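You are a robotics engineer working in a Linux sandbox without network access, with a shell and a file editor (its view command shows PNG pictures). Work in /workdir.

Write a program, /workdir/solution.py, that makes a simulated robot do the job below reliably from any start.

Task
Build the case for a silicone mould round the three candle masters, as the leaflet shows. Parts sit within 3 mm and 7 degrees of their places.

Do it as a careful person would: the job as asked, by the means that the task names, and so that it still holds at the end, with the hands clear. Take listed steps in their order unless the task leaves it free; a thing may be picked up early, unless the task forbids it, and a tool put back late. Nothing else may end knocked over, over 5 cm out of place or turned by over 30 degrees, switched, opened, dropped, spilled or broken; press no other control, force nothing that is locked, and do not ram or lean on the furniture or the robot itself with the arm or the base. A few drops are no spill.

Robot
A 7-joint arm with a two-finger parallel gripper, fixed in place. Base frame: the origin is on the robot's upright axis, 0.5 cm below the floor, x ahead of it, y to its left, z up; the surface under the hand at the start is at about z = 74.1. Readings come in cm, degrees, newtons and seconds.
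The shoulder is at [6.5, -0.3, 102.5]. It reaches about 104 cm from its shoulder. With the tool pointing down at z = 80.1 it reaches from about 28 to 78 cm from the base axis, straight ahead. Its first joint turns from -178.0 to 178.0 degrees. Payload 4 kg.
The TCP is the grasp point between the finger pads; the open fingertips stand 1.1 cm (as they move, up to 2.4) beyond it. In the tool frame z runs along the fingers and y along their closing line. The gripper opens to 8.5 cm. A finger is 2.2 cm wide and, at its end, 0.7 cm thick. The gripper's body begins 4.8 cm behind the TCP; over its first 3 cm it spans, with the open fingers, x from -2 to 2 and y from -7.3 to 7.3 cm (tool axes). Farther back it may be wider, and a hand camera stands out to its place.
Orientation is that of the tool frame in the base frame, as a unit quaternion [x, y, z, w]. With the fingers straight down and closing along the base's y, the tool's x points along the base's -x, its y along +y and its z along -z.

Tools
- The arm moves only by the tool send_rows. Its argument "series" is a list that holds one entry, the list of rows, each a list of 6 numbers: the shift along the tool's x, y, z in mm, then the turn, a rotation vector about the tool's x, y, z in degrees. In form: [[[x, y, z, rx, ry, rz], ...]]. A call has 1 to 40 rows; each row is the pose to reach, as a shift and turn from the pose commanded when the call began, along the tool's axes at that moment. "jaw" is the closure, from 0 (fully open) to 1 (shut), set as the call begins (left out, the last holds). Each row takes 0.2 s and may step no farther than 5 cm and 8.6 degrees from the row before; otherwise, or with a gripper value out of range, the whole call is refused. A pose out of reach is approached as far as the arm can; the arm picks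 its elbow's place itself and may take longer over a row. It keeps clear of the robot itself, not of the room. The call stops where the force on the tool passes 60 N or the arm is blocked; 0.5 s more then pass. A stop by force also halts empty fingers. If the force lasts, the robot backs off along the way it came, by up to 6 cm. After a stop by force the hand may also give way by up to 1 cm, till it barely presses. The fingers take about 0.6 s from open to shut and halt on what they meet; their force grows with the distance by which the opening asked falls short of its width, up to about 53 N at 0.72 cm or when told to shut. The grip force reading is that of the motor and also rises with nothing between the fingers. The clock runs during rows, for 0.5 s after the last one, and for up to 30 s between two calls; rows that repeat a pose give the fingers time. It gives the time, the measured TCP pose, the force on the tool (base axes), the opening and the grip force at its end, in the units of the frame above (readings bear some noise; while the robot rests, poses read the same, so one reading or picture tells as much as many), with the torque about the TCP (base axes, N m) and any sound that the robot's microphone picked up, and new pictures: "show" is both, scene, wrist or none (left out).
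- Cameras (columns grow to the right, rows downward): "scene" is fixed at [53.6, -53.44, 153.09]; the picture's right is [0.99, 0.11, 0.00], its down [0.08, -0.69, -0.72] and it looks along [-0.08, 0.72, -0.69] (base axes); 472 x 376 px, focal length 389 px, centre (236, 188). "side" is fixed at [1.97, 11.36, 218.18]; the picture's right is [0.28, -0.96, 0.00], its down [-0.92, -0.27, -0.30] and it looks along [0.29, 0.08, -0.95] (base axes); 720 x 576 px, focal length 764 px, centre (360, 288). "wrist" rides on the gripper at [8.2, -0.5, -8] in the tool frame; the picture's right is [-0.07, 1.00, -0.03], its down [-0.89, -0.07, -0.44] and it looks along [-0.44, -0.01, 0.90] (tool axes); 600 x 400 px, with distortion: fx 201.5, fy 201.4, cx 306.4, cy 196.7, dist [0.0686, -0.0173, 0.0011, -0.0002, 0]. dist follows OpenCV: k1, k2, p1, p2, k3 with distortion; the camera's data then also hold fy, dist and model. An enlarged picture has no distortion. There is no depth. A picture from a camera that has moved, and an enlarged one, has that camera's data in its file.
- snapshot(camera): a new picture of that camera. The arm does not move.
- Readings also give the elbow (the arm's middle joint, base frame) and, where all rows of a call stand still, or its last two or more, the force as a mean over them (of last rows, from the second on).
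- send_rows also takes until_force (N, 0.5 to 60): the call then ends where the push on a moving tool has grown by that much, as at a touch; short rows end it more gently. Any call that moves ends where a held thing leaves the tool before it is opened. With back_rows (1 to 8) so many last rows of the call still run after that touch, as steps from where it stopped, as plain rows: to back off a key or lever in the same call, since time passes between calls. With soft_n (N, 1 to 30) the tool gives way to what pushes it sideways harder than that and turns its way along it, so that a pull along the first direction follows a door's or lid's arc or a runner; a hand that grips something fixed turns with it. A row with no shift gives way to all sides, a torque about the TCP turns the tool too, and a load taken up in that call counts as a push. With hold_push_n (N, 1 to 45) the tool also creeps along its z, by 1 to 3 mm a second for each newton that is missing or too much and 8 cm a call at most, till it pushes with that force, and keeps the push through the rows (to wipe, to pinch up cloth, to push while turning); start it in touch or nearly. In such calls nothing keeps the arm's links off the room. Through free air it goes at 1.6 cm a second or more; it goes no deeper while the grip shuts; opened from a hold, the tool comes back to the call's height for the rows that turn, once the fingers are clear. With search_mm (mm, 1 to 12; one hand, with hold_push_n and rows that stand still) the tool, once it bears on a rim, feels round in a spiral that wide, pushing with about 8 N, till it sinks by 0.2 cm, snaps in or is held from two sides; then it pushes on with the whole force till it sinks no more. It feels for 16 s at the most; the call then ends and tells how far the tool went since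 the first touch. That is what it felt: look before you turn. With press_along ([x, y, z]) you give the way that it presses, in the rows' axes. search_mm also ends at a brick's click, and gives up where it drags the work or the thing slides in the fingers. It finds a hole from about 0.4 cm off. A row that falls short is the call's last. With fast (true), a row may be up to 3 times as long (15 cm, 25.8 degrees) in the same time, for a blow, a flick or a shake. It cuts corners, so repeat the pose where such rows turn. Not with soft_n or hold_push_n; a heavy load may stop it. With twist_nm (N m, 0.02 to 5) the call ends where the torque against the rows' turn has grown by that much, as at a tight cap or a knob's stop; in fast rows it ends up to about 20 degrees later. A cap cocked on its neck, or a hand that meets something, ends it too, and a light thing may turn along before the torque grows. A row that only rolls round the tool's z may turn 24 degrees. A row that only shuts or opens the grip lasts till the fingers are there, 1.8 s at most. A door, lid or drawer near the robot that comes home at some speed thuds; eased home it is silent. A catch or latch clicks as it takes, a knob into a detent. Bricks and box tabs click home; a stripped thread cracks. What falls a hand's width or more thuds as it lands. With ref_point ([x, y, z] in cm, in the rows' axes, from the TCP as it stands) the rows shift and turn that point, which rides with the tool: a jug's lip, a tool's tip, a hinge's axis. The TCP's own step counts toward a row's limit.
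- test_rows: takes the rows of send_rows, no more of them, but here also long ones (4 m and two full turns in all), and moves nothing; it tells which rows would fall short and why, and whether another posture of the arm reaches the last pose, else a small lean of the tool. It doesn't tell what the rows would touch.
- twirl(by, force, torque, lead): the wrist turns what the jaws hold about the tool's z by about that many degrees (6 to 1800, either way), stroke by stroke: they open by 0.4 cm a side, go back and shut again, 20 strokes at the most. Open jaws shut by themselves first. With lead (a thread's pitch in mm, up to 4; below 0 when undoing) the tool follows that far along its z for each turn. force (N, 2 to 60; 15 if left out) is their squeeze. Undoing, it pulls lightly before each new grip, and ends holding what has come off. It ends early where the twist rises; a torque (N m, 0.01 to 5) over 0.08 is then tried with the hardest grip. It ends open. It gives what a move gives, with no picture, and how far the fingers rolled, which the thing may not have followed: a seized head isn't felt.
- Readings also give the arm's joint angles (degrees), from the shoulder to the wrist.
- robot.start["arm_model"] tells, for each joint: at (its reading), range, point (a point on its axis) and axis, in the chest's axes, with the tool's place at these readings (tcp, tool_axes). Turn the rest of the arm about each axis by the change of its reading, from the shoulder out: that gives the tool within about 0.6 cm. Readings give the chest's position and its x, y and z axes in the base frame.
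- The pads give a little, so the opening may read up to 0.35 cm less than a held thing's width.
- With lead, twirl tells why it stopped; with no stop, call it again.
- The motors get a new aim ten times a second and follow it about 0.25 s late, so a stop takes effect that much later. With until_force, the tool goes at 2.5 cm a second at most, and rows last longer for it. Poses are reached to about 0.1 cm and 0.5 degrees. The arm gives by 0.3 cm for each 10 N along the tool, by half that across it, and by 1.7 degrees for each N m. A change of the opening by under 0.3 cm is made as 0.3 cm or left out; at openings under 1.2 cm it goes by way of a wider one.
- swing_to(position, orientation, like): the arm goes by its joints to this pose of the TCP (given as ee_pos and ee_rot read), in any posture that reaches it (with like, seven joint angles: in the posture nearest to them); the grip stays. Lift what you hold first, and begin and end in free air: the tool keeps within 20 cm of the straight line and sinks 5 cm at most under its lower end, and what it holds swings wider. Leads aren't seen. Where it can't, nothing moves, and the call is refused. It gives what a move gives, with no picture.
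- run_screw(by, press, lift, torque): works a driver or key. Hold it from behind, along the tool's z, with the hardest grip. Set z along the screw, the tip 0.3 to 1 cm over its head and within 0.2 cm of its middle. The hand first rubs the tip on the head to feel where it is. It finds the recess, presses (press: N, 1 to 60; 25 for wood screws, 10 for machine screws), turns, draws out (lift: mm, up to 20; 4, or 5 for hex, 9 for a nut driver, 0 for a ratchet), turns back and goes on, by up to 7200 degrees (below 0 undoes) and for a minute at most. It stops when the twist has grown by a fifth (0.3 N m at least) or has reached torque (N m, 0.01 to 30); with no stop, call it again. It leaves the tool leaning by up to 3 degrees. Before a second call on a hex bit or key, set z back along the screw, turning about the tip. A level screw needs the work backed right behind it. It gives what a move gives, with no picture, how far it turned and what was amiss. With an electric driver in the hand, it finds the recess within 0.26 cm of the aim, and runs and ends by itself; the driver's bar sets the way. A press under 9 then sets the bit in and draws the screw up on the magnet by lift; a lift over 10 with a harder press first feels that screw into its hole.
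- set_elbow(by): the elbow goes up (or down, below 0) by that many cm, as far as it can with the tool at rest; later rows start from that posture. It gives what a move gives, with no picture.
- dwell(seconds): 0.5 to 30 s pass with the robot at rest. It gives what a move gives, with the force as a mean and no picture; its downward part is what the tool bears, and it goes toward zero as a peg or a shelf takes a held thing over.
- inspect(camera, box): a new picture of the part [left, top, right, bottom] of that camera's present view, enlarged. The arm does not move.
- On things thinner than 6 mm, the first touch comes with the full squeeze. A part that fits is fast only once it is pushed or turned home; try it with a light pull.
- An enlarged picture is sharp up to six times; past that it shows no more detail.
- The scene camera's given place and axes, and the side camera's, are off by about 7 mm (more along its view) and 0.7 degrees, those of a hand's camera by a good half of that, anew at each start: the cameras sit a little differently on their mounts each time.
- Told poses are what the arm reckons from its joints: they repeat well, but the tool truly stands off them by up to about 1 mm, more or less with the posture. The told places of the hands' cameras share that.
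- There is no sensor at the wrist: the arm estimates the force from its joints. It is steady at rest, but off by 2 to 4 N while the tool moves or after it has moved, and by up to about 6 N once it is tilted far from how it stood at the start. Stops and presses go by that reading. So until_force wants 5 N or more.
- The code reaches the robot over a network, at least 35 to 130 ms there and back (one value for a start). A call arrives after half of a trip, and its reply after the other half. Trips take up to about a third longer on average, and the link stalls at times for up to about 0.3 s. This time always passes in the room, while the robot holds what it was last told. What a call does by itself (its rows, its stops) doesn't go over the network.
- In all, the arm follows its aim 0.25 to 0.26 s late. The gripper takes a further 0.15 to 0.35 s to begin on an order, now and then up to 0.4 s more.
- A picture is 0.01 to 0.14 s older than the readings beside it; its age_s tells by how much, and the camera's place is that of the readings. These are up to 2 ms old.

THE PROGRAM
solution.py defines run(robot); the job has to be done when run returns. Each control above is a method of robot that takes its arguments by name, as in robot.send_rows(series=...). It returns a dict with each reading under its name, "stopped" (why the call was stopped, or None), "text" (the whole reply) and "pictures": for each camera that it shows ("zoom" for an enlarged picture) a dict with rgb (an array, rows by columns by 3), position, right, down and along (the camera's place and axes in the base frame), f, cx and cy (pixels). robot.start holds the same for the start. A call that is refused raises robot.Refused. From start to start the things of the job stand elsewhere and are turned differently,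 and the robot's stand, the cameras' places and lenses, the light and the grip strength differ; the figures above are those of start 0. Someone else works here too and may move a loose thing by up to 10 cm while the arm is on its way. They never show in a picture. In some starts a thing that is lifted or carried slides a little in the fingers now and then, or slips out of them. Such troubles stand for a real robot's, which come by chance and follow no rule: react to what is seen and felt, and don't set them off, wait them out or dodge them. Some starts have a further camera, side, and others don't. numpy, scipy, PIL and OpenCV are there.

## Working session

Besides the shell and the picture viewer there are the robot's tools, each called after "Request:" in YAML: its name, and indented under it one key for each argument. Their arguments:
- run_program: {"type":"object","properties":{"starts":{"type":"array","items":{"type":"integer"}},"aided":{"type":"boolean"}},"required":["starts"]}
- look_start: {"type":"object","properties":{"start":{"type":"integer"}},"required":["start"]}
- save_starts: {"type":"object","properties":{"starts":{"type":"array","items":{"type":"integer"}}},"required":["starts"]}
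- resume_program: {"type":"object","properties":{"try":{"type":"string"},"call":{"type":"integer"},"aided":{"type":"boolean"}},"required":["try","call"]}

Start 0 reads:
time_s: 0.0
ee_pos: [26.09, 35.85, 100.79]
ee_rot: [0.0, 1.0, 0.0, 0.0]
force: [0.0, 0.0, 0.0]
torque: [0.0, 0.0, 0.0]
finger_gap: 8.53
gripper_force: 0.1
joint angles: [60.3, 16.2, -0.4, 94.6, 0.1, 69.2, 119.3]
elbow: [12.29, 9.88, 142.9]
chest position: [0.01, 0.02, 102.48]
chest axes: [[1.0, -0.0003, 0.0], [0.0003, 1.0, 0.0], [0.0, 0.0, 1.0]]
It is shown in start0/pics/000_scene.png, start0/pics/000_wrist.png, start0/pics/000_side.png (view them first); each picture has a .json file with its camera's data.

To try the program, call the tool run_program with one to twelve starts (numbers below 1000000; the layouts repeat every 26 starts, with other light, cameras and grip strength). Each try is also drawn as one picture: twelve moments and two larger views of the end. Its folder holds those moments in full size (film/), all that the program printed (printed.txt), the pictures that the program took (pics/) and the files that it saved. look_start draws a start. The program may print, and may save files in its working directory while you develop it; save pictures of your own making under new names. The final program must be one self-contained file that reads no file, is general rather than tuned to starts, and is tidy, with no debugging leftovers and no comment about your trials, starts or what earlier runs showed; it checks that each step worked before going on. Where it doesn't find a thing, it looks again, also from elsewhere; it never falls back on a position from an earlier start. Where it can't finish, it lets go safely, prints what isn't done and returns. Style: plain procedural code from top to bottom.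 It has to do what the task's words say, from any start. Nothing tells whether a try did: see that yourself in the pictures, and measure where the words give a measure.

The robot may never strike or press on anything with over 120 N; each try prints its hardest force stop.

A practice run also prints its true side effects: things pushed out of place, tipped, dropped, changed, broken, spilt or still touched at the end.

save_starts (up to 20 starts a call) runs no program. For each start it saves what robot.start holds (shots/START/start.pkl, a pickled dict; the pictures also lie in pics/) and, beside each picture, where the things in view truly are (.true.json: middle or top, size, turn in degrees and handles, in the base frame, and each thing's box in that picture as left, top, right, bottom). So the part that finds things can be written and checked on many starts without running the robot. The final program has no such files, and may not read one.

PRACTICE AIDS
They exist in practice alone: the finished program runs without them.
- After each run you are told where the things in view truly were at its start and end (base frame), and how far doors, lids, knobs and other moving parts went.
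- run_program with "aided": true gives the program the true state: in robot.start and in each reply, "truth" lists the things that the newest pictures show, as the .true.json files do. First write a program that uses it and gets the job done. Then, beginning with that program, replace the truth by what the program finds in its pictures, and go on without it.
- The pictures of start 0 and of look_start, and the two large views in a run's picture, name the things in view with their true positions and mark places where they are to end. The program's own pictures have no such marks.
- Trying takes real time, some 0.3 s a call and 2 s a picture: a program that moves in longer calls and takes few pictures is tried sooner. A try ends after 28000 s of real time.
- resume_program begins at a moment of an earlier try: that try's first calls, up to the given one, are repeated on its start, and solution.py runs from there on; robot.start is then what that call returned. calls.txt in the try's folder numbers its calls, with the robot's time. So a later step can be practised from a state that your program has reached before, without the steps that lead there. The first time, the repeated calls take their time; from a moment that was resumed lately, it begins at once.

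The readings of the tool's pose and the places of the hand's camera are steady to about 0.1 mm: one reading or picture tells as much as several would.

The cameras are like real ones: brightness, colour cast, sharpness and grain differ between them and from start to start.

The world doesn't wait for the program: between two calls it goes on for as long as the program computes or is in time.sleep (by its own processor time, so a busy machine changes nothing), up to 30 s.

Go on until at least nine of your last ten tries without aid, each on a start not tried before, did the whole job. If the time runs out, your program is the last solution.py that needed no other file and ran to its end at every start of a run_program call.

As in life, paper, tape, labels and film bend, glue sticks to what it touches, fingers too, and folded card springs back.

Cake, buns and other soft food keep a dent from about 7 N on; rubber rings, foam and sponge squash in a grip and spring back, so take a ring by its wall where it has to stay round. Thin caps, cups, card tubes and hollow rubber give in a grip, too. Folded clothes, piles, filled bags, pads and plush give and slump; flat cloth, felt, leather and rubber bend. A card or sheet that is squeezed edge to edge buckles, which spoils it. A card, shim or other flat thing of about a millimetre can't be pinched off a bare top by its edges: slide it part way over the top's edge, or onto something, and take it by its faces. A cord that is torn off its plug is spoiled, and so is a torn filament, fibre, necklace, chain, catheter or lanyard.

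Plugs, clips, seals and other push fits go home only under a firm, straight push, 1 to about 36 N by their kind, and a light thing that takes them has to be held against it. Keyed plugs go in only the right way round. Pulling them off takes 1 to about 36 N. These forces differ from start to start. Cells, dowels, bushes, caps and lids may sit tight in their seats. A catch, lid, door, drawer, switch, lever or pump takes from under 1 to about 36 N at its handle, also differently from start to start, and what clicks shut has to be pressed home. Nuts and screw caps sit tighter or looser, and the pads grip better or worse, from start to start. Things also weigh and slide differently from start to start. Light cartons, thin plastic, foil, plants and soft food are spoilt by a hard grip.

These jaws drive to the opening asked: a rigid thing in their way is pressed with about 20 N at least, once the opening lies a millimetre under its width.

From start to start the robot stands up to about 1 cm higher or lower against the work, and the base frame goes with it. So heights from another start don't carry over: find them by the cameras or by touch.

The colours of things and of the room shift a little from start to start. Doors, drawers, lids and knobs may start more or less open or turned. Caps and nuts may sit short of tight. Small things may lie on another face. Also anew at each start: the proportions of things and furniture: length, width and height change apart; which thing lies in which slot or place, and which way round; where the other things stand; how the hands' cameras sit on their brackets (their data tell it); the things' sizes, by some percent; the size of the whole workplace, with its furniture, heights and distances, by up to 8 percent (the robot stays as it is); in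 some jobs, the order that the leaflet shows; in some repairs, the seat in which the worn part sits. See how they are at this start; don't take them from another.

```bash
cd /workdir; ls -laR . | head -50; cat start0/pics/*.json; nproc; free -g
```

```text
.:
total 16
drwxr-xr-x  4 agent agent 4096 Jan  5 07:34 .
drwxr-xr-x 22 root  root  4096 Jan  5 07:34 ..
drwxr-xr-x  2 agent agent 4096 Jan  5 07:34 pics
drwxr-xr-x  3 agent agent 4096 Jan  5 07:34 start0

./pics:
total 8
drwxr-xr-x 2 agent agent 4096 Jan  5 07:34 .
drwxr-xr-x 4 agent agent 4096 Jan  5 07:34 ..

./start0:
total 12
drwxr-xr-x 3 agent agent 4096 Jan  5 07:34 .
drwxr-xr-x 4 agent agent 4096 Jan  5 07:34 ..
drwxr-xr-x 2 agent agent 4096 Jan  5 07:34 pics

./start0/pics:
total 1156
drwxr-xr-x 2 agent agent   4096 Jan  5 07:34 .
drwxr-xr-x 3 agent agent   4096 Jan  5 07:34 ..
-rw-r--r-- 1 agent agent    193 Jan  1  1970 000_scene.json
-rw-r--r-- 1 agent agent 241055 Jan  1  1970 000_scene.png
-rw-r--r-- 1 agent agent    191 Jan  1  1970 000_side.json
-rw-r--r-- 1 agent agent 576965 Jan  1  1970 000_side.png
-rw-r--r-- 1 agent agent    272 Jan  1  1970 000_wrist.json
-rw-r--r-- 1 agent agent 342805 Jan  1  1970 000_wrist.png
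{"position": [53.6, -53.44, 153.09], "right": [0.9937, 0.1119, 0.0], "down": [0.0777, -0.69, -0.7196], "along": [-0.0805, 0.7151, -0.6944], "f": 389.4, "cx": 236.0, "cy": 188.0, "age_s": 0.038}{"position": [1.97, 11.36, 218.18], "right": [0.2791, -0.9603, 0.0], "down": [-0.916, -0.2662, -0.3], "along": [0.2881, 0.0837, -0.9539], "f": 763.5, "cx": 360.0, "cy": 288.0, "age_s": 0.046}{"position": [18.0, 35.35, 108.75], "right": [0.0682, 0.9973, 0.0269], "down": [0.8934, -0.073, 0.4432], "along": [0.4439, -0.0062, -0.896], "f": 201.5, "cx": 306.4, "cy": 196.7, "fy": 201.4, "dist": [0.0686, -0.0173, 0.0011, -0.0002, 0], "model": "radial", "age_s": 0.04}2
               total        used        free      shared  buff/cache   available
Mem:               3           0           3           0           0           3
Swap:              0           0           0
```

View /workdir/start0/pics/000_scene.png

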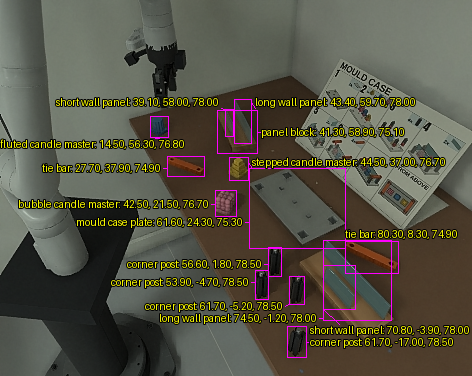

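View /workdir/start0/pics/000_wrist.png

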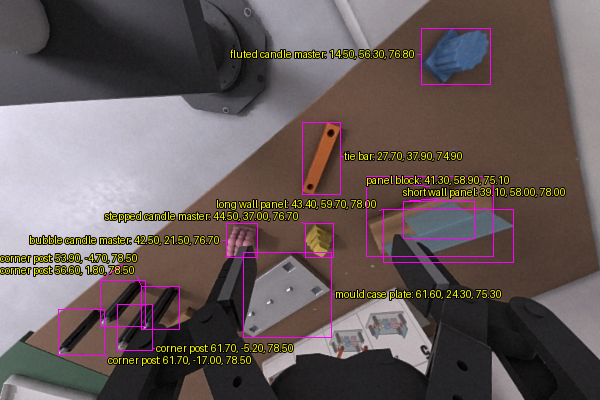

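View /workdir/start0/pics/000_side.png

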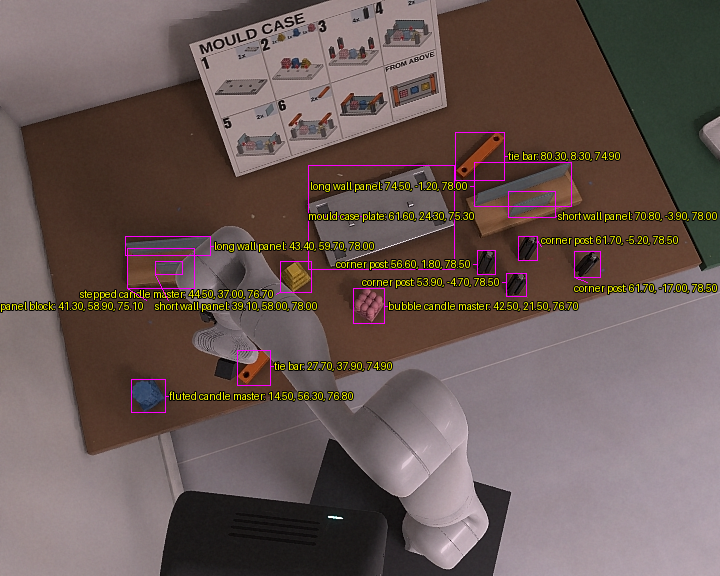

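Request:
save_starts:
  starts: [0,1,2,3,4,5,6,7,8,9,10,11,12,13,14,15,16,17,18,19]

```text
shots/0: start.pkl, pics/000_scene.true.json, pics/000_wrist.true.json, pics/000_side.true.json
shots/1: start.pkl, pics/000_scene.true.json, pics/000_wrist.true.json, pics/000_side.true.json
shots/2: start.pkl, pics/000_scene.true.json, pics/000_wrist.true.json, pics/000_side.true.json
shots/3: start.pkl, pics/000_scene.true.json, pics/000_wrist.true.json, pics/000_side.true.json
shots/4: start.pkl, pics/000_scene.true.json, pics/000_wrist.true.json, pics/000_side.true.json
shots/5: start.pkl, pics/000_scene.true.json, pics/000_wrist.true.json, pics/000_side.true.json
shots/6: start.pkl, pics/000_scene.true.json, pics/000_wrist.true.json, pics/000_side.true.json
shots/7: start.pkl, pics/000_scene.true.json, pics/000_wrist.true.json, pics/000_side.true.json
shots/8: start.pkl, pics/000_scene.true.json, pics/000_wrist.true.json, pics/000_side.true.json
shots/9: start.pkl, pics/000_scene.true.json, pics/000_wrist.true.json, pics/000_side.true.json
shots/10: start.pkl, pics/000_scene.true.json, pics/000_wrist.true.json, pics/000_side.true.json
shots/11: start.pkl, pics/000_scene.true.json, pics/000_wrist.true.json, pics/000_side.true.json
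shots/12: start.pkl, pics/000_scene.true.json, pics/000_wrist.true.json, pics/000_side.true.json
shots/13: start.pkl, pics/000_scene.true.json, pics/000_wrist.true.json, pics/000_side.true.json
shots/14: start.pkl, pics/000_scene.true.json, pics/000_wrist.true.json, pics/000_side.true.json
shots/15: start.pkl, pics/000_scene.true.json, pics/000_wrist.true.json, pics/000_side.true.json
shots/16: start.pkl, pics/000_scene.true.json, pics/000_wrist.true.json, pics/000_side.true.json
shots/17: start.pkl, pics/000_scene.true.json, pics/000_wrist.true.json, pics/000_side.true.json
shots/18: start.pkl, pics/000_scene.true.json, pics/000_wrist.true.json, pics/000_side.true.json
shots/19: start.pkl, pics/000_scene.true.json, pics/000_wrist.true.json, pics/000_side.true.json
```

```bash
cd /workdir; ls -R shots | head -40; python3 -c "import sys,cv2,scipy,numpy;print(sys.version,cv2.__version__,scipy.__version__,numpy.__version__)"; pip list 2>/dev/null
```

```text
shots:
0
1
10
11
12
13
14
15
16
17
18
19
2
3
4
5
6
7
8
9

shots/0:
pics
start.pkl

shots/0/pics:
000_scene.json
000_scene.png
000_scene.true.json
000_side.json
000_side.png
000_side.true.json
000_wrist.json
000_wrist.png
000_wrist.true.json

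shots/1:
pics
start.pkl
3.13.15 (main, Aug  5 2026, 12:25:43) [GCC 15.3.0] 4.12.0 1.16.1 2.3.5
```

Request:
save_starts:
  starts: [20,21,22,23,24,25,26,27,52]

```text
shots/20: start.pkl, pics/000_scene.true.json, pics/000_wrist.true.json, pics/000_side.true.json
shots/21: start.pkl, pics/000_scene.true.json, pics/000_wrist.true.json, pics/000_side.true.json
shots/22: start.pkl, pics/000_scene.true.json, pics/000_wrist.true.json, pics/000_side.true.json
shots/23: start.pkl, pics/000_scene.true.json, pics/000_wrist.true.json, pics/000_side.true.json
shots/24: start.pkl, pics/000_scene.true.json, pics/000_wrist.true.json, pics/000_side.true.json
shots/25: start.pkl, pics/000_scene.true.json, pics/000_wrist.true.json, pics/000_side.true.json
shots/26: start.pkl, pics/000_scene.true.json, pics/000_wrist.true.json, pics/000_side.true.json
shots/27: start.pkl, pics/000_scene.true.json, pics/000_wrist.true.json, pics/000_side.true.json
shots/52: start.pkl, pics/000_scene.true.json, pics/000_wrist.true.json, pics/000_side.true.json
```

```bash
cd /workdir; cat shots/0/pics/000_scene.true.json; echo; cat shots/0/pics/000_side.true.json | head -c 1500; echo; python3 -c "
import pickle
s=pickle.load(open('shots/0/start.pkl','rb'))
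for k,v in s.items():
    if k!='pictures': print(k,v)
for k,v in s['pictures'].items(): print(k,{a:b for a,b in v.items() if a!='rgb'})
"; python3 -c "
import pkgutil
print([m.name for m in pkgutil.iter_modules() if 'site' in str(m.module_finder)])"; which gcc g++ cc
```

```text
{"time_s": 0.0, "things": [{"name": "mould case plate", "centre": [61.6, 24.3, 75.3], "size": [26.2, 14.2, 2.5], "yaw": -54.0, "tilt": 0, "foot_top_z": [74.1, 76.6], "box": [249, 168, 345, 248]}, {"name": "corner post", "centre": [56.6, 1.8, 78.5], "size": [2.1, 2.1, 8.9], "yaw": -69.0, "tilt": 0, "foot_top_z": [74.1, 82.9], "box": [268, 247, 281, 276]}, {"name": "corner post", "centre": [53.9, -4.7, 78.5], "size": [2.1, 2.1, 8.9], "yaw": -68.0, "tilt": 0, "foot_top_z": [74.1, 82.9], "box": [255, 270, 268, 299]}, {"name": "corner post", "centre": [61.7, -5.2, 78.5], "size": [2.1, 2.1, 8.9], "yaw": -74.0, "tilt": 0, "foot_top_z": [74.1, 82.9], "box": [289, 276, 304, 304]}, {"name": "corner post", "centre": [61.7, -17.0, 78.5], "size": [2.1, 2.1, 8.9], "yaw": -42.0, "tilt": 0, "foot_top_z": [74.1, 82.9], "box": [287, 326, 306, 357]}, {"name": "bubble candle master", "centre": [42.5, 21.5, 76.7], "size": [4.4, 4.4, 5.3], "yaw": 72.0, "tilt": 0, "foot_top_z": [74.1, 79.4], "box": [215, 190, 236, 216]}, {"name": "fluted candle master", "centre": [14.5, 56.3, 76.8], "size": [4.4, 4.4, 5.4], "yaw": -39.0, "tilt": 0, "foot_top_z": [74.1, 79.5], "box": [150, 116, 168, 137]}, {"name": "stepped candle master", "centre": [44.5, 37.0, 76.7], "size": [4.4, 4.4, 5.3], "yaw": -37.0, "tilt": 0, "foot_top_z": [74.1, 79.4], "box": [229, 157, 248, 180]}, {"name": "long wall panel", "centre": [43.4, 59.7, 78.0], "size": [19.8, 0.4, 6.7], "yaw": 111.0, "tilt": 0, "foot_top_z": [74.7, 81.4], "box": [234, 99, 251, 143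]}, {"name": "short wall panel", "centre": [39.1, 58.0, 78.0], "size": [8.8, 0.4, 6.7], "yaw": 111.0, "tilt": 0, "foot_top_z": [74.7, 81.4], "box": [225, 109, 233, 136]}, {"name": "tie bar", "centre": [27.7, 37.9, 74.9], "size": [2.1, 12.6, 1.7], "yaw": -113.0, "tilt": 0, "foot_top_z": [74.1, 75.7], "box": [167, 156, 204, 176]}, {"name": "long wall panel", "centre": [74.5, -1.2, 78.0], "size": [19.8, 0.4, 6.7], "yaw": 126.0, "tilt": 0, "foot_top_z": [74.7, 81.4], "box": [323, 240, 391, 320]}, {"name": "short wall panel", "centre": [70.8, -3.9, 78.0], "size": [8.8, 0.4, 6.7], "yaw": 126.0, "tilt": 0, "foot_top_z": [74.7, 81.4], "box": [323, 265, 355, 309]}, {"name": "tie bar", "centre": [80.3, 8.3, 74.9], "size": [2.1, 12.6, 1.7], "yaw": 62.0, "tilt": 0, "foot_top_z": [74.1, 75.7], "box": [345, 241, 398, 273]}, {"name": "panel block", "centre": [41.3, 58.9, 75.1], "size": [22.0, 8.4, 2.1], "yaw": -69.0, "tilt": 0, "foot_top_z": [74.1, 76.2], "box": [217, 110, 257, 153]}]}
{"time_s": 0.0, "things": [{"name": "mould case plate", "centre": [61.6, 24.3, 75.3], "size": [26.2, 14.2, 2.5], "yaw": -54.0, "tilt": 0, "foot_top_z": [74.1, 76.6], "box": [308, 165, 454, 269]}, {"name": "corner post", "centre": [56.6, 1.8, 78.5], "size": [2.1, 2.1, 8.9], "yaw": -69.0, "tilt": 0, "foot_top_z": [74.1, 82.9], "box": [477, 250, 495, 274]}, {"name": "corner post", "centre": [53.9, -4.7, 78.5], "size": [2.1, 2.1, 8.9], "yaw": -68.0, "tilt": 0, "foot_top_z": [74.1, 82.9], "box": [506, 273, 526, 296]}, {"name": "corner post", "centre": [61.7, -5.2, 78.5], "size": [2.1, 2.1, 8.9], "yaw": -74.0, "tilt": 0, "foot_top_z": [74.1, 82.9], "box": [518, 236, 537, 260]}, {"name": "corner post", "centre": [61.7, -17.0, 78.5], "size": [2.1, 2.1, 8.9], "yaw": -42.0, "tilt": 0, "foot_top_z": [74.1, 82.9], "box":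 [574, 251, 600, 277]}, {"name": "bubble candle master", "centre": [42.5, 21.5, 76.7], "size": [4.4, 4.4, 5.3], "yaw": 72.0, "tilt": 0, "foot_top_z": [74.1, 79.4], "box": [353, 288, 384, 323]}, {"name": "fluted candle master", "centre": [14.5, 56.3, 76.8], "size": [4.4, 4.4, 5.4], "yaw": -39.0, "tilt": 0, "foot_top_z": [74.1, 79.5], "box": [131, 379, 165, 412]}, {"name": "stepped candle master", "centre": [44.5, 37.0, 76.7], "size": [4.4, 4.4, 5.3], "yaw": -37.0, "tilt": 0, "foot_top_z": [74.1, 79.4], "box": [280, 261, 311, 292]}, {"name": "long wall panel", "centre": [43.4, 59.7, 78.0], "size": [19.8, 0.4, 6.7], "yaw": 111.0, "tilt": 0, "foot_top_z": [74.7, 81.4], "box":
stopped None
text time_s: 0.0
ee_pos: [26.09, 35.85, 100.79]
ee_rot: [0.0, 1.0, 0.0, 0.0]
force: [0.0, 0.0, 0.0]
torque: [0.0, 0.0, 0.0]
finger_gap: 8.53
gripper_force: 0.1
joint angles: [60.3, 16.2, -0.4, 94.6, 0.1, 69.2, 119.3]
elbow: [12.29, 9.88, 142.9]
chest position: [0.01, 0.02, 102.48]
chest axes: [[1.0, -0.0003, 0.0], [0.0003, 1.0, 0.0], [0.0, 0.0, 1.0]]
time_s 0.0
ee_pos [26.09, 35.85, 100.79]
ee_rot [0.0, 1.0, 0.0, 0.0]
force [0.0, 0.0, 0.0]
torque [0.0, 0.0, 0.0]
finger_gap 8.53
gripper_force 0.1
joint angles [60.3, 16.2, -0.4, 94.6, 0.1, 69.2, 119.3]
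elbow [12.29, 9.88, 142.9]
chest position [0.01, 0.02, 102.48]
chest axes [[1.0, -0.0003, 0.0], [0.0003, 1.0, 0.0], [0.0, 0.0, 1.0]]
arm_model {'at': [60.25, 16.18, -0.42, 94.61, 0.13, 69.23, 119.29], 'range': [[-175.0, 175.0], [-126.0, 126.0], [-175.0, 175.0], [2.0, 145.0], [-175.0, 175.0], [-117.0, 117.0], [-175.0, 175.0]], 'point': [[6.0, 0.0, -12.84], [6.47, -0.27, 0.0], [9.93, 4.51, 20.2], [12.28, 9.91, 40.41], [21.26, 27.21, 33.02], [26.1, 35.86, 29.26], [26.08, 35.86, 12.51]], 'axis': [[0.0, 0.0, 1.0], [-0.8682, 0.4962, 0.0], [-0.1383, -0.2419, -0.9604], [-0.8716, 0.4901, 0.002], [-0.4576, -0.8153, 0.3549], [-0.872, 0.4894, -0.0001], [0.0001, 0.0003, 1.0]], 'slides': [False, False, False, False, False, False, False], 'tcp': [26.08, 35.86, -1.69], 'tool_axes': [[-1.0, 0.0003, 0.0001], [0.0003, 1.0, -0.0003], [-0.0001, -0.0003, -1.0]]}
scene {'position': array([ 53.6 , -53.44, 153.09]), 'right': array([0.9937, 0.1119, 0.    ]), 'down': array([ 0.0777, -0.69  , -0.7196]), 'along': array([-0.0805,  0.7151, -0.6944]), 'f': 389.4, 'cx': 236.0, 'cy': 188.0, 'age_s': 0.038}
wrist {'position': array([ 18.  ,  35.35, 108.75]), 'right': array([0.0682, 0.9973, 0.0269]), 'down': array([ 0.8934, -0.073 ,  0.4432]), 'along': array([ 0.4439, -0.0062, -0.896 ]), 'f': 201.5, 'cx': 306.4, 'cy': 196.7, 'fy': 201.4, 'dist': array([ 0.0686, -0.0173,  0.0011, -0.0002,  0.    ]), 'model': 'radial', 'age_s': 0.04}
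side {'position': array([  1.97,  11.36, 218.18]), 'right': array([ 0.2791, -0.9603,  0.    ]), 'down': array([-0.916 , -0.2662, -0.3   ]), 'along': array([ 0.2881,  0.0837, -0.9539]), 'f': 763.5, 'cx': 360.0, 'cy': 288.0, 'age_s': 0.046}
['OpenGL', 'PIL', 'absl', 'etils', 'fsspec', 'glfw', 'importlib_resources', 'mujoco', 'numpy', 'scipy', 'typing_extensions', 'zipp']which: no gcc in (/usr/local/sbin:/usr/local/bin:/usr/sbin:/usr/bin:/sbin:/bin)
which: no g++ in (/usr/local/sbin:/usr/local/bin:/usr/sbin:/usr/bin:/sbin:/bin)
which: no cc in (/usr/local/sbin:/usr/local/bin:/usr/sbin:/usr/bin:/sbin:/bin)
```

```bash
cd /workdir; mkdir -p dev; cat > dev/mont.py <<'E'
import sys,cv2,numpy as np
def mont(files,out,cols,scale=1.0):
    ims=[cv2.imread(f) if isinstance(f,str) else f for f in files]
    ims=[cv2.resize(i,None,fx=scale,fy=scale,interpolation=cv2.INTER_AREA if scale<1 else cv2.INTER_CUBIC) for i in ims]
    h=max(i.shape[0] for i in ims); w=max(i.shape[1] for i in ims)
    rows=(len(ims)+cols-1)//cols
    M=np.zeros((rows*h,cols*w,3),np.uint8)
    for k,i in enumerate(ims):
        r,c=divmod(k,cols); M[r*h:r*h+i.shape[0],c*w:c*w+i.shape[1]]=i
    cv2.imwrite(out,M)
if __name__=='__main__':
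    mont(sys.argv[4:],sys.argv[1],int(sys.argv[2]),float(sys.argv[3]))
E
python3 dev/mont.py pics/m1.png 4 1.0 shots/{1,2,3,4,5,6,7,8,9,10,11,12}/pics/000_scene.png
python3 - <<'E'
import json,pickle,glob,numpy as np
for s in list(range(28))+[52]:
    st=pickle.load(open(f'shots/{s}/start.pkl','rb'))
    T={}
    for f in glob.glob(f'shots/{s}/pics/*.true.json'):
        for t in json.load(open(f))['things']:
            T[(t['name'],tuple(t['centre']))]=t
    L=list(T.values())
    def g(n): return [t for t in L if t['name']==n]
    p=g('mould case plate')[0]
    print(s,list(st['pictures']),st['ee_pos'],np.round(st['ee_rot'],2),'plate',p['centre'],p['size'],p['yaw'],p['foot_top_z'])
    print('    post',g('corner post')[0]['size'],'long',g('long wall panel')[0]['size'],'short',g('short wall panel')[0]['size'],'tie',g('tie bar')[0]['size'],'bub',g('bubble candle master')[0]['size'],len(L), 'rad %.0f %.0f'%(min(np.hypot(*t['centre'][:2]) for t in L),max(np.hypot(*t['centre'][:2]) for t in L)), set(t['tilt'] for t in L))
E
```

```text
0 ['scene', 'wrist', 'side'] [26.09, 35.85, 100.79] [0. 1. 0. 0.] plate [61.6, 24.3, 75.3] [26.2, 14.2, 2.5] -54.0 [74.1, 76.6]
    post [2.1, 2.1, 8.9] long [19.8, 0.4, 6.7] short [8.8, 0.4, 6.7] tie [2.1, 12.6, 1.7] bub [4.4, 4.4, 5.3] 15 rad 47 81 {0}
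1 ['scene', 'wrist', 'side'] [40.04, 22.63, 110.09] [0. 1. 0. 0.] plate [51.7, 42.6, 79.5] [22.9, 12.4, 2.5] 127.0 [78.3, 80.7]
    post [1.8, 1.8, 8.8] long [17.3, 0.4, 6.6] short [7.7, 0.4, 6.6] tie [1.8, 11.0, 1.6] bub [3.9, 3.9, 5.3] 15 rad 47 75 {0}
2 ['scene', 'wrist', 'side'] [19.22, 42.47, 100.22] [0. 1. 0. 0.] plate [58.7, 36.4, 74.3] [23.7, 12.8, 2.4] 145.0 [73.1, 75.5]
    post [1.9, 1.9, 8.6] long [17.9, 0.4, 6.4] short [8.0, 0.4, 6.4] tie [1.9, 11.4, 1.6] bub [4.0, 4.0, 5.1] 15 rad 47 81 {0}
3 ['scene', 'wrist', 'side'] [44.81, 10.36, 107.1] [0. 1. 0. 0.] plate [59.2, 23.8, 73.3] [23.1, 12.5, 2.3] 50.0 [72.1, 74.4]
    post [1.8, 1.8, 8.0] long [17.5, 0.4, 6.0] short [7.8, 0.4, 6.0] tie [1.8, 11.1, 1.5] bub [3.9, 3.9, 4.8] 15 rad 51 78 {0}
4 ['scene', 'wrist', 'side'] [40.4, 28.95, 100.79] [0. 1. 0. 0.] plate [45.6, 44.8, 76.4] [28.5, 15.4, 2.3] 140.0 [75.2, 77.5]
    post [2.3, 2.3, 8.2] long [21.5, 0.5, 6.2] short [9.6, 0.5, 6.2] tie [2.3, 13.7, 1.5] bub [4.8, 4.8, 4.9] 15 rad 51 86 {0}
5 ['scene', 'wrist', 'side'] [43.7, 25.09, 95.4] [0. 1. 0. 0.] plate [63.4, 27.1, 66.1] [24.8, 13.4, 2.1] -54.0 [65.1, 67.2]
    post [2.0, 2.0, 7.4] long [18.8, 0.4, 5.6] short [8.3, 0.4, 5.6] tie [2.0, 11.9, 1.4] bub [4.2, 4.2, 4.4] 15 rad 50 79 {0}
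6 ['scene', 'wrist', 'side'] [-7.0, 45.42, 103.22] [0. 1. 0. 0.] plate [28.4, 43.4, 75.8] [28.3, 15.3, 2.3] 95.0 [74.6, 76.9]
    post [2.3, 2.3, 8.0] long [21.4, 0.5, 6.0] short [9.5, 0.5, 6.0] tie [2.3, 13.6, 1.5] bub [4.8, 4.8, 4.8] 15 rad 45 78 {0}
7 ['scene', 'wrist', 'side'] [4.79, 45.76, 103.95] [0. 1. 0. 0.] plate [50.7, 42.1, 73.5] [21.9, 11.8, 2.4] -122.0 [72.4, 74.7]
    post [1.7, 1.7, 8.4] long [16.5, 0.3, 6.3] short [7.3, 0.3, 6.3] tie [1.7, 10.5, 1.6] bub [3.7, 3.7, 5.1] 15 rad 53 91 {0}
8 ['scene', 'wrist', 'side'] [23.07, 39.8, 97.85] [0. 1. 0. 0.] plate [49.7, 25.5, 65.8] [21.7, 11.7, 2.3] 23.0 [64.6, 66.9]
    post [1.7, 1.7, 8.1] long [16.4, 0.3, 6.1] short [7.3, 0.3, 6.1] tie [1.7, 10.4, 1.5] bub [3.6, 3.6, 4.9] 15 rad 50 82 {0}
9 ['scene', 'wrist', 'side'] [31.27, 33.77, 101.4] [0. 1. 0. 0.] plate [50.3, 35.4, 75.3] [25.6, 13.8, 2.3] 7.0 [74.2, 76.4]
    post [2.1, 2.1, 8.0] long [19.4, 0.4, 6.0] short [8.6, 0.4, 6.0] tie [2.1, 12.3, 1.5] bub [4.3, 4.3, 4.8] 15 rad 51 88 {0}
10 ['scene', 'wrist', 'side'] [34.06, 30.92, 101.98] [-0.  1.  0.  0.] plate [51.3, 35.7, 75.9] [26.2, 14.2, 2.4] -80.0 [74.7, 77.0]
    post [2.1, 2.1, 8.4] long [19.8, 0.4, 6.3] short [8.8, 0.4, 6.3] tie [2.1, 12.6, 1.6] bub [4.4, 4.4, 5.0] 15 rad 42 82 {0}
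11 ['scene', 'wrist', 'side'] [45.15, 8.23, 106.47] [0. 1. 0. 0.] plate [33.6, 31.8, 73.6] [27.3, 14.7, 2.5] -148.0 [72.4, 74.9]
    post [2.2, 2.2, 8.8] long [20.6, 0.4, 6.6] short [9.2, 0.4, 6.6] tie [2.2, 13.1, 1.7] bub [4.6, 4.6, 5.3] 14 rad 46 78 {0}
12 ['scene', 'wrist', 'side'] [3.03, 41.81, 106.75] [0. 1. 0. 0.] plate [34.5, 58.2, 75.7] [22.1, 11.9, 2.4] 22.0 [74.5, 76.9]
    post [1.8, 1.8, 8.4] long [16.7, 0.4, 6.3] short [7.4, 0.4, 6.3] tie [1.8, 10.6, 1.6] bub [3.7, 3.7, 5.1] 14 rad 52 81 {0}
13 ['scene', 'wrist', 'side'] [18.66, 42.05, 99.21] [-0.  1.  0.  0.] plate [49.3, 33.3, 76.3] [22.3, 12.0, 2.6] -171.0 [75.0, 77.6]
    post [1.8, 1.8, 9.3] long [16.8, 0.4, 7.0] short [7.5, 0.4, 7.0] tie [1.8, 10.7, 1.7] bub [3.7, 3.7, 5.6] 15 rad 49 82 {0}
14 ['scene', 'wrist', 'side'] [45.09, 8.74, 110.56] [ 0.  1. -0.  0.] plate [39.3, 53.6, 76.7] [22.5, 12.1, 2.6] -89.0 [75.4, 78.0]
    post [1.8, 1.8, 9.2] long [17.0, 0.4, 6.9] short [7.6, 0.4, 6.9] tie [1.8, 10.8, 1.7] bub [3.8, 3.8, 5.5] 14 rad 47 87 {0}
15 ['scene', 'wrist', 'side'] [41.49, 9.75, 109.39] [0. 1. 0. 0.] plate [37.3, 50.8, 75.6] [23.8, 12.9, 2.4] -165.0 [74.4, 76.8]
    post [1.9, 1.9, 8.5] long [18.0, 0.4, 6.4] short [8.0, 0.4, 6.4] tie [1.9, 11.4, 1.6] bub [4.0, 4.0, 5.1] 14 rad 44 80 {0}
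16 ['scene', 'wrist', 'side'] [14.1, 51.46, 95.14] [0. 1. 0. 0.] plate [40.5, 41.7, 71.5] [23.8, 12.8, 2.2] 121.0 [70.3, 72.6]
    post [1.9, 1.9, 7.9] long [18.0, 0.4, 6.0] short [8.0, 0.4, 6.0] tie [1.9, 11.4, 1.5] bub [4.0, 4.0, 4.8] 15 rad 45 77 {0}
17 ['scene', 'wrist', 'side'] [16.66, 42.88, 105.23] [0. 1. 0. 0.] plate [43.2, 44.4, 80.4] [25.1, 13.5, 2.6] -160.0 [79.1, 81.7]
    post [2.0, 2.0, 9.3] long [19.0, 0.4, 7.0] short [8.4, 0.4, 7.0] tie [2.0, 12.0, 1.8] bub [4.2, 4.2, 5.6] 15 rad 41 74 {0}
18 ['scene', 'wrist', 'side'] [41.4, 16.54, 100.55] [ 0.  1. -0. -0.] plate [42.0, 45.0, 68.4] [24.1, 13.0, 2.3] 157.0 [67.3, 69.6]
    post [1.9, 1.9, 8.0] long [18.3, 0.4, 6.0] short [8.1, 0.4, 6.0] tie [1.9, 11.6, 1.5] bub [4.1, 4.1, 4.8] 14 rad 44 81 {0}
19 ['scene', 'wrist', 'side'] [46.39, -8.24, 109.81] [0. 1. 0. 0.] plate [49.6, 18.8, 76.3] [25.3, 13.7, 2.4] 39.0 [75.1, 77.5]
    post [2.0, 2.0, 8.4] long [19.1, 0.4, 6.3] short [8.5, 0.4, 6.3] tie [2.0, 12.1, 1.6] bub [4.2, 4.2, 5.1] 15 rad 41 77 {0}
20 ['scene', 'wrist', 'side'] [40.6, 17.27, 96.07] [0. 1. 0. 0.] plate [47.8, 37.2, 66.5] [25.6, 13.8, 2.0] 132.0 [65.6, 67.5]
    post [2.0, 2.0, 7.0] long [19.3, 0.4, 5.3] short [8.6, 0.4, 5.3] tie [2.0, 12.3, 1.3] bub [4.3, 4.3, 4.2] 15 rad 49 82 {0}
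21 ['scene', 'wrist', 'side'] [42.99, 16.19, 103.63] [-0.  1.  0. -0.] plate [44.9, 33.1, 78.0] [23.3, 12.6, 2.5] 107.0 [76.8, 79.3]
    post [1.9, 1.9, 8.8] long [17.6, 0.4, 6.6] short [7.8, 0.4, 6.6] tie [1.9, 11.2, 1.6] bub [3.9, 3.9, 5.3] 15 rad 46 83 {0}
22 ['scene', 'wrist', 'side'] [37.6, -0.79, 114.1] [0. 1. 0. 0.] plate [46.8, 20.4, 85.9] [27.1, 14.6, 2.7] -136.0 [84.6, 87.3]
    post [2.2, 2.2, 9.7] long [20.5, 0.4, 7.3] short [9.1, 0.4, 7.3] tie [2.2, 13.0, 1.8] bub [4.6, 4.6, 5.8] 14 rad 48 90 {0}
23 ['scene', 'wrist', 'side'] [39.56, 23.55, 109.77] [0. 1. 0. 0.] plate [49.7, 4.3, 75.9] [28.2, 15.2, 2.3] 134.0 [74.7, 77.0]
    post [2.3, 2.3, 8.1] long [21.3, 0.5, 6.1] short [9.5, 0.5, 6.1] tie [2.3, 13.5, 1.5] bub [4.7, 4.7, 4.9] 15 rad 49 92 {0}
24 ['scene', 'wrist', 'side'] [31.22, 44.47, 94.73] [-0.  1.  0.  0.] plate [49.9, 34.7, 67.2] [24.7, 13.3, 2.1] 133.0 [66.2, 68.2]
    post [2.0, 2.0, 7.3] long [18.7, 0.4, 5.5] short [8.3, 0.4, 5.5] tie [2.0, 11.9, 1.4] bub [4.1, 4.1, 4.4] 16 rad 42 83 {0}
25 ['scene', 'wrist', 'side'] [31.36, 35.15, 109.7] [ 0.  1.  0. -0.] plate [61.7, 10.3, 77.1] [25.0, 13.5, 2.4] -112.0 [75.9, 78.3]
    post [2.0, 2.0, 8.4] long [18.9, 0.4, 6.3] short [8.4, 0.4, 6.3] tie [2.0, 12.0, 1.6] bub [4.2, 4.2, 5.0] 15 rad 50 89 {0}
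26 ['scene', 'wrist', 'side'] [38.87, 31.07, 104.25] [0. 1. 0. 0.] plate [61.6, 24.4, 75.3] [26.2, 14.2, 2.5] -54.0 [74.1, 76.6]
    post [2.1, 2.1, 8.9] long [19.8, 0.4, 6.7] short [8.8, 0.4, 6.7] tie [2.1, 12.6, 1.7] bub [4.4, 4.4, 5.3] 15 rad 47 81 {0}
27 ['scene', 'wrist', 'side'] [45.87, -2.95, 109.01] [0. 1. 0. 0.] plate [51.7, 42.6, 79.5] [22.9, 12.4, 2.5] 127.0 [78.3, 80.7]
    post [1.8, 1.8, 8.8] long [17.3, 0.4, 6.6] short [7.7, 0.4, 6.6] tie [1.8, 11.0, 1.6] bub [3.9, 3.9, 5.3] 15 rad 47 75 {0}
52 ['scene', 'wrist', 'side'] [24.79, 38.7, 98.1] [0. 1. 0. 0.] plate [61.6, 24.3, 75.3] [26.2, 14.2, 2.5] -54.0 [74.1, 76.6]
    post [2.1, 2.1, 8.9] long [19.8, 0.4, 6.7] short [8.8, 0.4, 6.7] tie [2.1, 12.6, 1.7] bub [4.4, 4.4, 5.3] 15 rad 47 81 {0}
```

View /workdir/pics/m1.png

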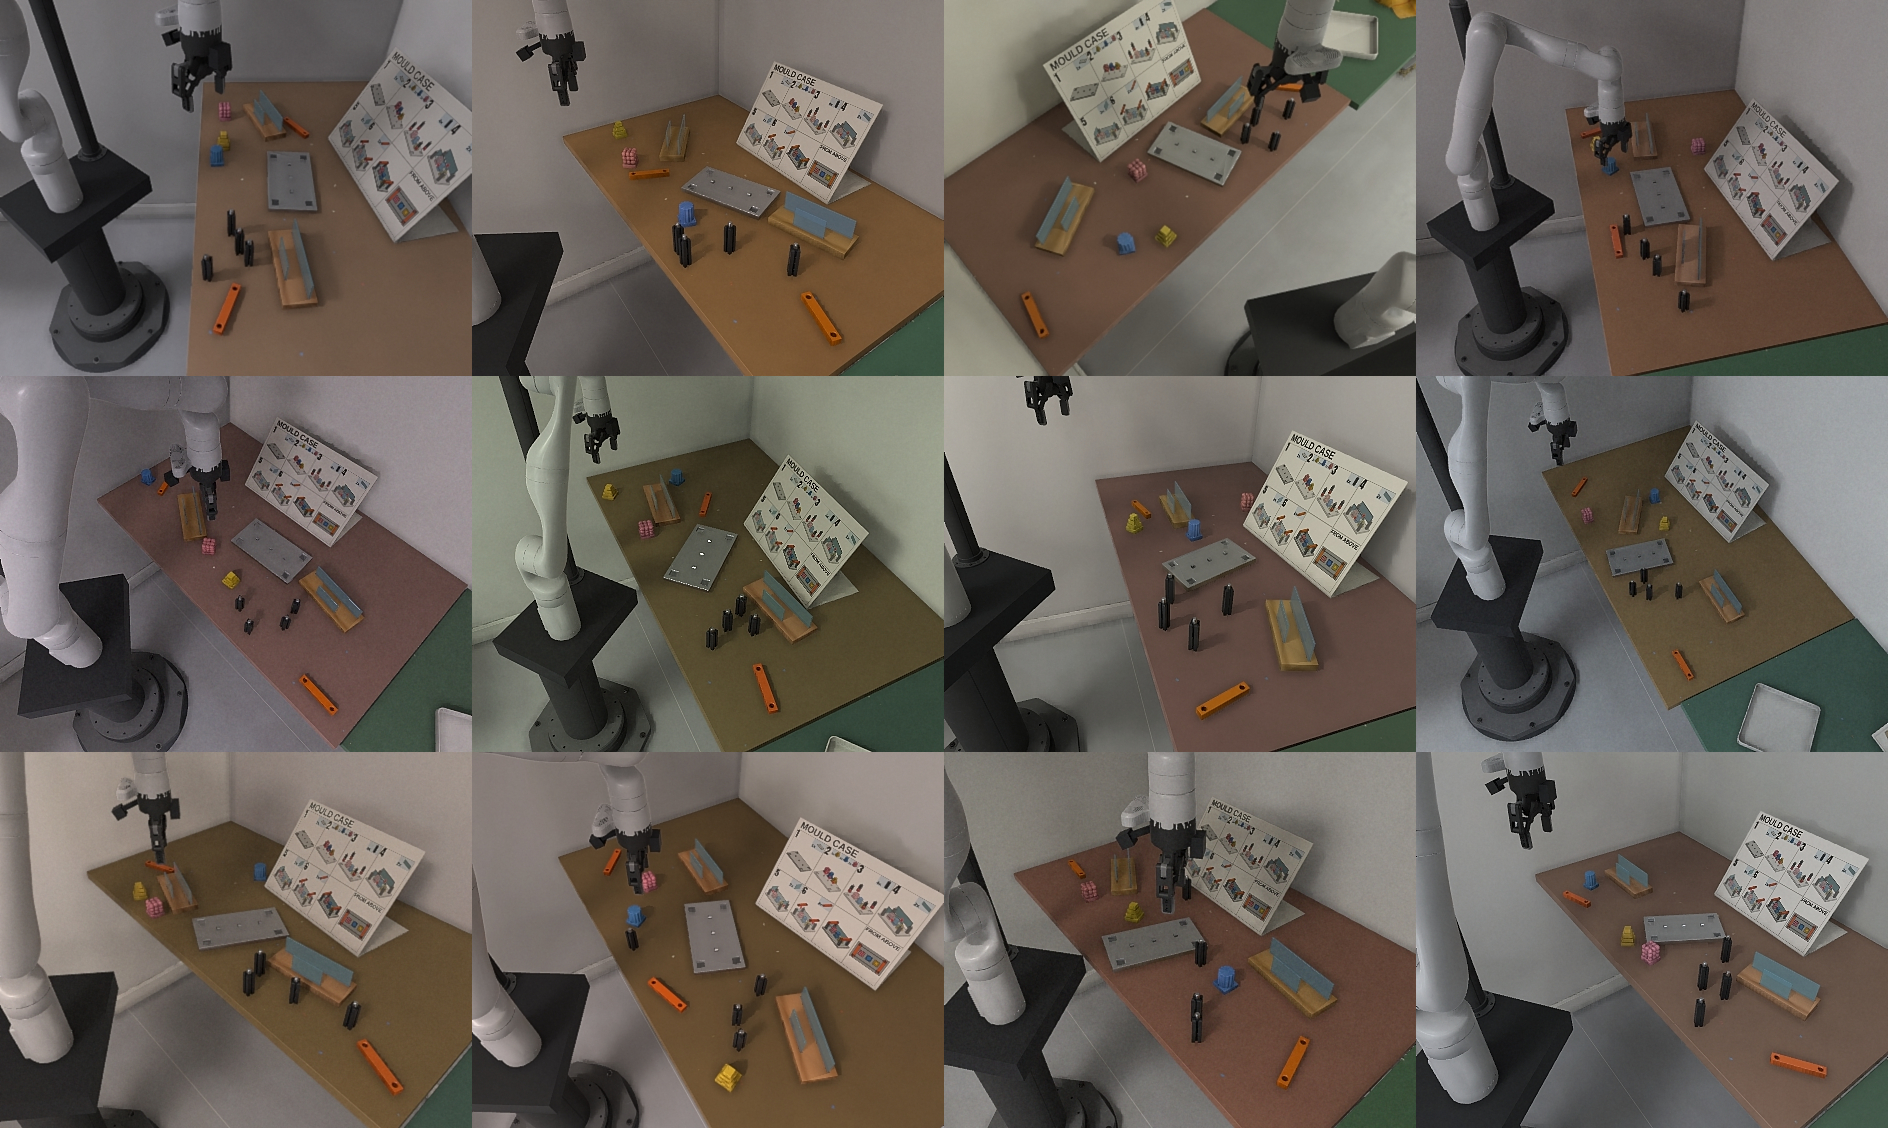

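```bash
cd /workdir; cat > solution.py <<'E'
import numpy as np
def run(robot):
    print(robot.start.get('truth'))
    print(dir(robot))
    for cam,box in [('side',[185,0,455,180]),('side',[190,30,330,120]),('side',[310,0,450,90]),('side',[210,85,345,175]),('side',[325,45,455,135]),('side',[300,160,460,275]),('side',[460,220,610,310]),('scene',[245,240,320,310]),('scene',[300,230,410,330]),('scene',[240,160,350,255])]:
        r=robot.inspect(camera=cam,box=box)
        print(r['text'])
        print({k:(v if k!='rgb' else v.shape) for k,v in r['pictures']['zoom'].items()})
    print(r.keys())
E
```

```text
(no output)
```

Request:
run_program:
  starts: [0]
  aided: true

```text
start 0: the program ran to its end; ended at 1 s after 10 calls; force stops 0; side effects: none; picture: runs/003_start0/film.png
truly, at the start (base frame, cm): mould case plate middle [61.6, 24.3, 75.3], turned -54.0 degrees; corner post middle [56.6, 1.8, 78.5], turned -69.0 degrees; corner post middle [53.9, -4.7, 78.5], turned -68.0 degrees; corner post middle [61.7, -5.2, 78.5], turned -74.0 degrees; corner post middle [61.7, -17.0, 78.5], turned -42.0 degrees; bubble candle master middle [42.5, 21.5, 76.7], turned 72.0 degrees; fluted candle master middle [14.5, 56.3, 76.8], turned -39.0 degrees; stepped candle master middle [44.5, 37.0, 76.7], turned -37.0 degrees; long wall panel middle [43.4, 59.7, 78.0], turned 111.0 degrees; short wall panel middle [39.1, 58.0, 78.0], turned 111.0 degrees; tie bar middle [27.7, 37.9, 74.9], turned -113.0 degrees; long wall panel middle [74.5, -1.2, 78.0], turned 126.0 degrees; short wall panel middle [70.8, -3.9, 78.0], turned 126.0 degrees; tie bar middle [80.3, 8.3, 74.9], turned 62.0 degrees; panel block middle [41.3, 58.9, 75.1],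 turned -69.0 degrees
truly, at the end (base frame, cm): mould case plate middle [61.6, 24.3, 75.3], turned -54.0 degrees; corner post middle [56.6, 1.8, 78.5], turned -69.0 degrees; corner post middle [53.9, -4.7, 78.5], turned -68.0 degrees; corner post middle [61.7, -5.2, 78.5], turned -74.0 degrees; corner post middle [61.7, -17.0, 78.5], turned -42.0 degrees; bubble candle master middle [42.5, 21.5, 76.7], turned 72.0 degrees; fluted candle master middle [14.5, 56.3, 76.8], turned -39.0 degrees; stepped candle master middle [44.5, 37.0, 76.7], turned -37.0 degrees; long wall panel middle [43.4, 59.7, 78.0], turned 111.0 degrees; short wall panel middle [39.1, 58.0, 78.0], turned 111.0 degrees; tie bar middle [27.7, 37.9, 74.9], turned -113.0 degrees; long wall panel middle [74.5, -1.2, 78.0], turned 126.0 degrees; short wall panel middle [70.8, -3.9, 78.0], turned 126.0 degrees; tie bar middle [80.3, 8.3, 74.9], turned 62.0 degrees; panel block middle [41.3, 58.9, 75.1], turned -69.0 degrees
an f, cx and cy of its own
{'position': array([  1.97,  11.36, 218.18]), 'right': array([ 0.2791, -0.9603,  0.    ]), 'down': array([-0.916 , -0.2662, -0.3   ]), 'along': array([ 0.2881,  0.0837, -0.9539]), 'f': 3926.7, 'cx': 257.1, 'cy': 1481.1, 'age_s': 0.04, 'rgb': (576, 720, 3)}
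5.33 times; it has an f, cx and cy of its own
{'position': array([  1.97,  11.36, 218.18]), 'right': array([ 0.2791, -0.9603,  0.    ]), 'down': array([-0.916 , -0.2662, -0.3   ]), 'along': array([ 0.2881,  0.0837, -0.9539]), 'f': 4072.2, 'cx': 800.0, 'cy': 1130.7, 'age_s': 0.021, 'rgb': (576, 720, 3)}
5.54 times; it has an f, cx and cy of its own
{'position': array([  1.97,  11.36, 218.18]), 'right': array([ 0.2791, -0.9603,  0.    ]), 'down': array([-0.916 , -0.2662, -0.3   ]), 'along': array([ 0.2881,  0.0837, -0.9539]), 'f': 4228.8, 'cx': 193.8, 'cy': 1384.6, 'age_s': 0.044, 'rgb': (576, 720, 3)}
4.50 times; it has an f, cx and cy of its own
{'position': array([  1.97,  11.36, 218.18]), 'right': array([ 0.2791, -0.9603,  0.    ]), 'down': array([-0.916 , -0.2662, -0.3   ]), 'along': array([ 0.2881,  0.0837, -0.9539]), 'f': 3435.9, 'cx': 270.0, 'cy': 605.2, 'age_s': 0.044, 'rgb': (576, 720, 3)}
4.80 times; it has an f, cx and cy of its own
{'position': array([  1.97,  11.36, 218.18]), 'right': array([ 0.2791, -0.9603,  0.    ]), 'down': array([-0.916 , -0.2662, -0.3   ]), 'along': array([ 0.2881,  0.0837, -0.9539]), 'f': 3665.0, 'cx': -480.0, 'cy': 398.4, 'age_s': 0.025, 'rgb': (576, 720, 3)}
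5.37 times; it has an f, cx and cy of its own
{'position': array([ 53.6 , -53.44, 153.09]), 'right': array([0.9937, 0.1119, 0.    ]), 'down': array([ 0.0777, -0.69  , -0.7196]), 'along': array([-0.0805,  0.7151, -0.6944]), 'f': 2091.6, 'cx': -13.8, 'cy': -279.3, 'age_s': 0.04, 'rgb': (376, 472, 3)}
3.76 times; it has an f, cx and cy of its own
{'position': array([ 53.6 , -53.44, 153.09]), 'right': array([0.9937, 0.1119, 0.    ]), 'down': array([ 0.0777, -0.69  , -0.7196]), 'along': array([-0.0805,  0.7151, -0.6944]), 'f': 1464.1, 'cx': -211.4, 'cy': -157.9, 'age_s': 0.021, 'rgb': (376, 472, 3)}
3.96 times; it has an f, cx and cy of its own
{'position': array([ 53.6 , -53.44, 153.09]), 'right': array([0.9937, 0.1119, 0.    ]), 'down': array([ 0.0777, -0.69  , -0.7196]), 'along': array([-0.0805,  0.7151, -0.6944]), 'f': 1541.2, 'cx': 2.5, 'cy': 110.8, 'age_s': 0.024, 'rgb': (376, 472, 3)}
dict_keys(['stopped', 'text', '3.96 times; it has an f, cx and cy of its own', 'truth', 'pictures'])
```

```bash
cd /workdir; ls -R runs/003_start0 | head -60; head -c 3500 runs/003_start0/printed.txt | tail -c 1500; cat runs/003_start0/calls.txt; python3 dev/mont.py pics/m2.png 2 1.0 runs/003_start0/pics/00{2,3,4,5}*.png;  python3 dev/mont.py pics/m3.png 3 1.0 runs/003_start0/pics/0{06,07,08,09,10,01}*.png
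```

```text
runs/003_start0:
calls.txt
film
film.png
pics
printed.txt
solution.py

runs/003_start0/film:
00_0s.png
01_0s.png
02_0s.png
03_0s.png
04_0s.png
05_0s.png
06_1s.png
07_1s.png
08_1s.png
09_1s.png
10_1s.png
11_1s.png

runs/003_start0/pics:
000_scene.json
000_scene.png
000_side.json
000_side.png
000_wrist.json
000_wrist.png
001_zoom.json
001_zoom.png
002_zoom.json
002_zoom.png
003_zoom.json
003_zoom.png
004_zoom.json
004_zoom.png
005_zoom.json
005_zoom.png
006_zoom.json
006_zoom.png
007_zoom.json
007_zoom.png
008_zoom.json
008_zoom.png
009_zoom.json
009_zoom.png
010_zoom.json
010_zoom.png
.0, 'tilt': 0, 'foot_top_z': [74.1, 76.2]}]
['Refused', '__class__', '__copy__', '__deepcopy__', '__delattr__', '__dict__', '__dir__', '__doc__', '__eq__', '__firstlineno__', '__format__', '__ge__', '__getattr__', '__getattribute__', '__getstate__', '__gt__', '__hash__', '__init__', '__init_subclass__', '__le__', '__lt__', '__module__', '__ne__', '__new__', '__reduce__', '__reduce_ex__', '__repr__', '__setattr__', '__sizeof__', '__static_attributes__', '__str__', '__subclasshook__', '__weakref__', '_answer', '_n', 'start']
2.67 times; it has an f, cx and cy of its own
{'position': array([  1.97,  11.36, 218.18]), 'right': array([ 0.2791, -0.9603,  0.    ]), 'down': array([-0.916 , -0.2662, -0.3   ]), 'along': array([ 0.2881,  0.0837, -0.9539]), 'f': 2036.1, 'cx': 466.7, 'cy': 768.0, 'age_s': 0.026, 'rgb': (576, 720, 3)}
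5.14 times; it has an f, cx and cy of its own
{'position': array([  1.97,  11.36, 218.18]), 'right': array([ 0.2791, -0.9603,  0.    ]), 'down': array([-0.916 , -0.2662, -0.3   ]), 'along': array([ 0.2881,  0.0837, -0.9539]), 'f': 3926.7, 'cx': 874.3, 'cy': 1383.4, 'age_s': 0.017, 'rgb': (576, 720, 3)}
5.14 times; it has an f, cx and cy of its own
{'position': array([  1.97,  11.36, 218.18]), 'right': array([ 0.2791, -0.9603,  0.    ]), 'down': array([-0.916 , -0.2662, -0.3   ]), 'along': array([ 0.2881,  0.0837, -0.9539]), 'f': 3926.7, 'cx': 257.1, 'cy': 1481.1, 'age_s': 0.04, 'rgb': (576, 720, 3)}
5.33 times; it has an f, cx and cy of its own
{'position': ar1 0.1 s inspect
2 0.2 s inspect
3 0.3 s inspect
4 0.3 s inspect
5 0.4 s inspect
6 0.5 s inspect
7 0.6 s inspect
8 0.7 s inspect
9 0.8 s inspect
10 0.8 s inspect
```

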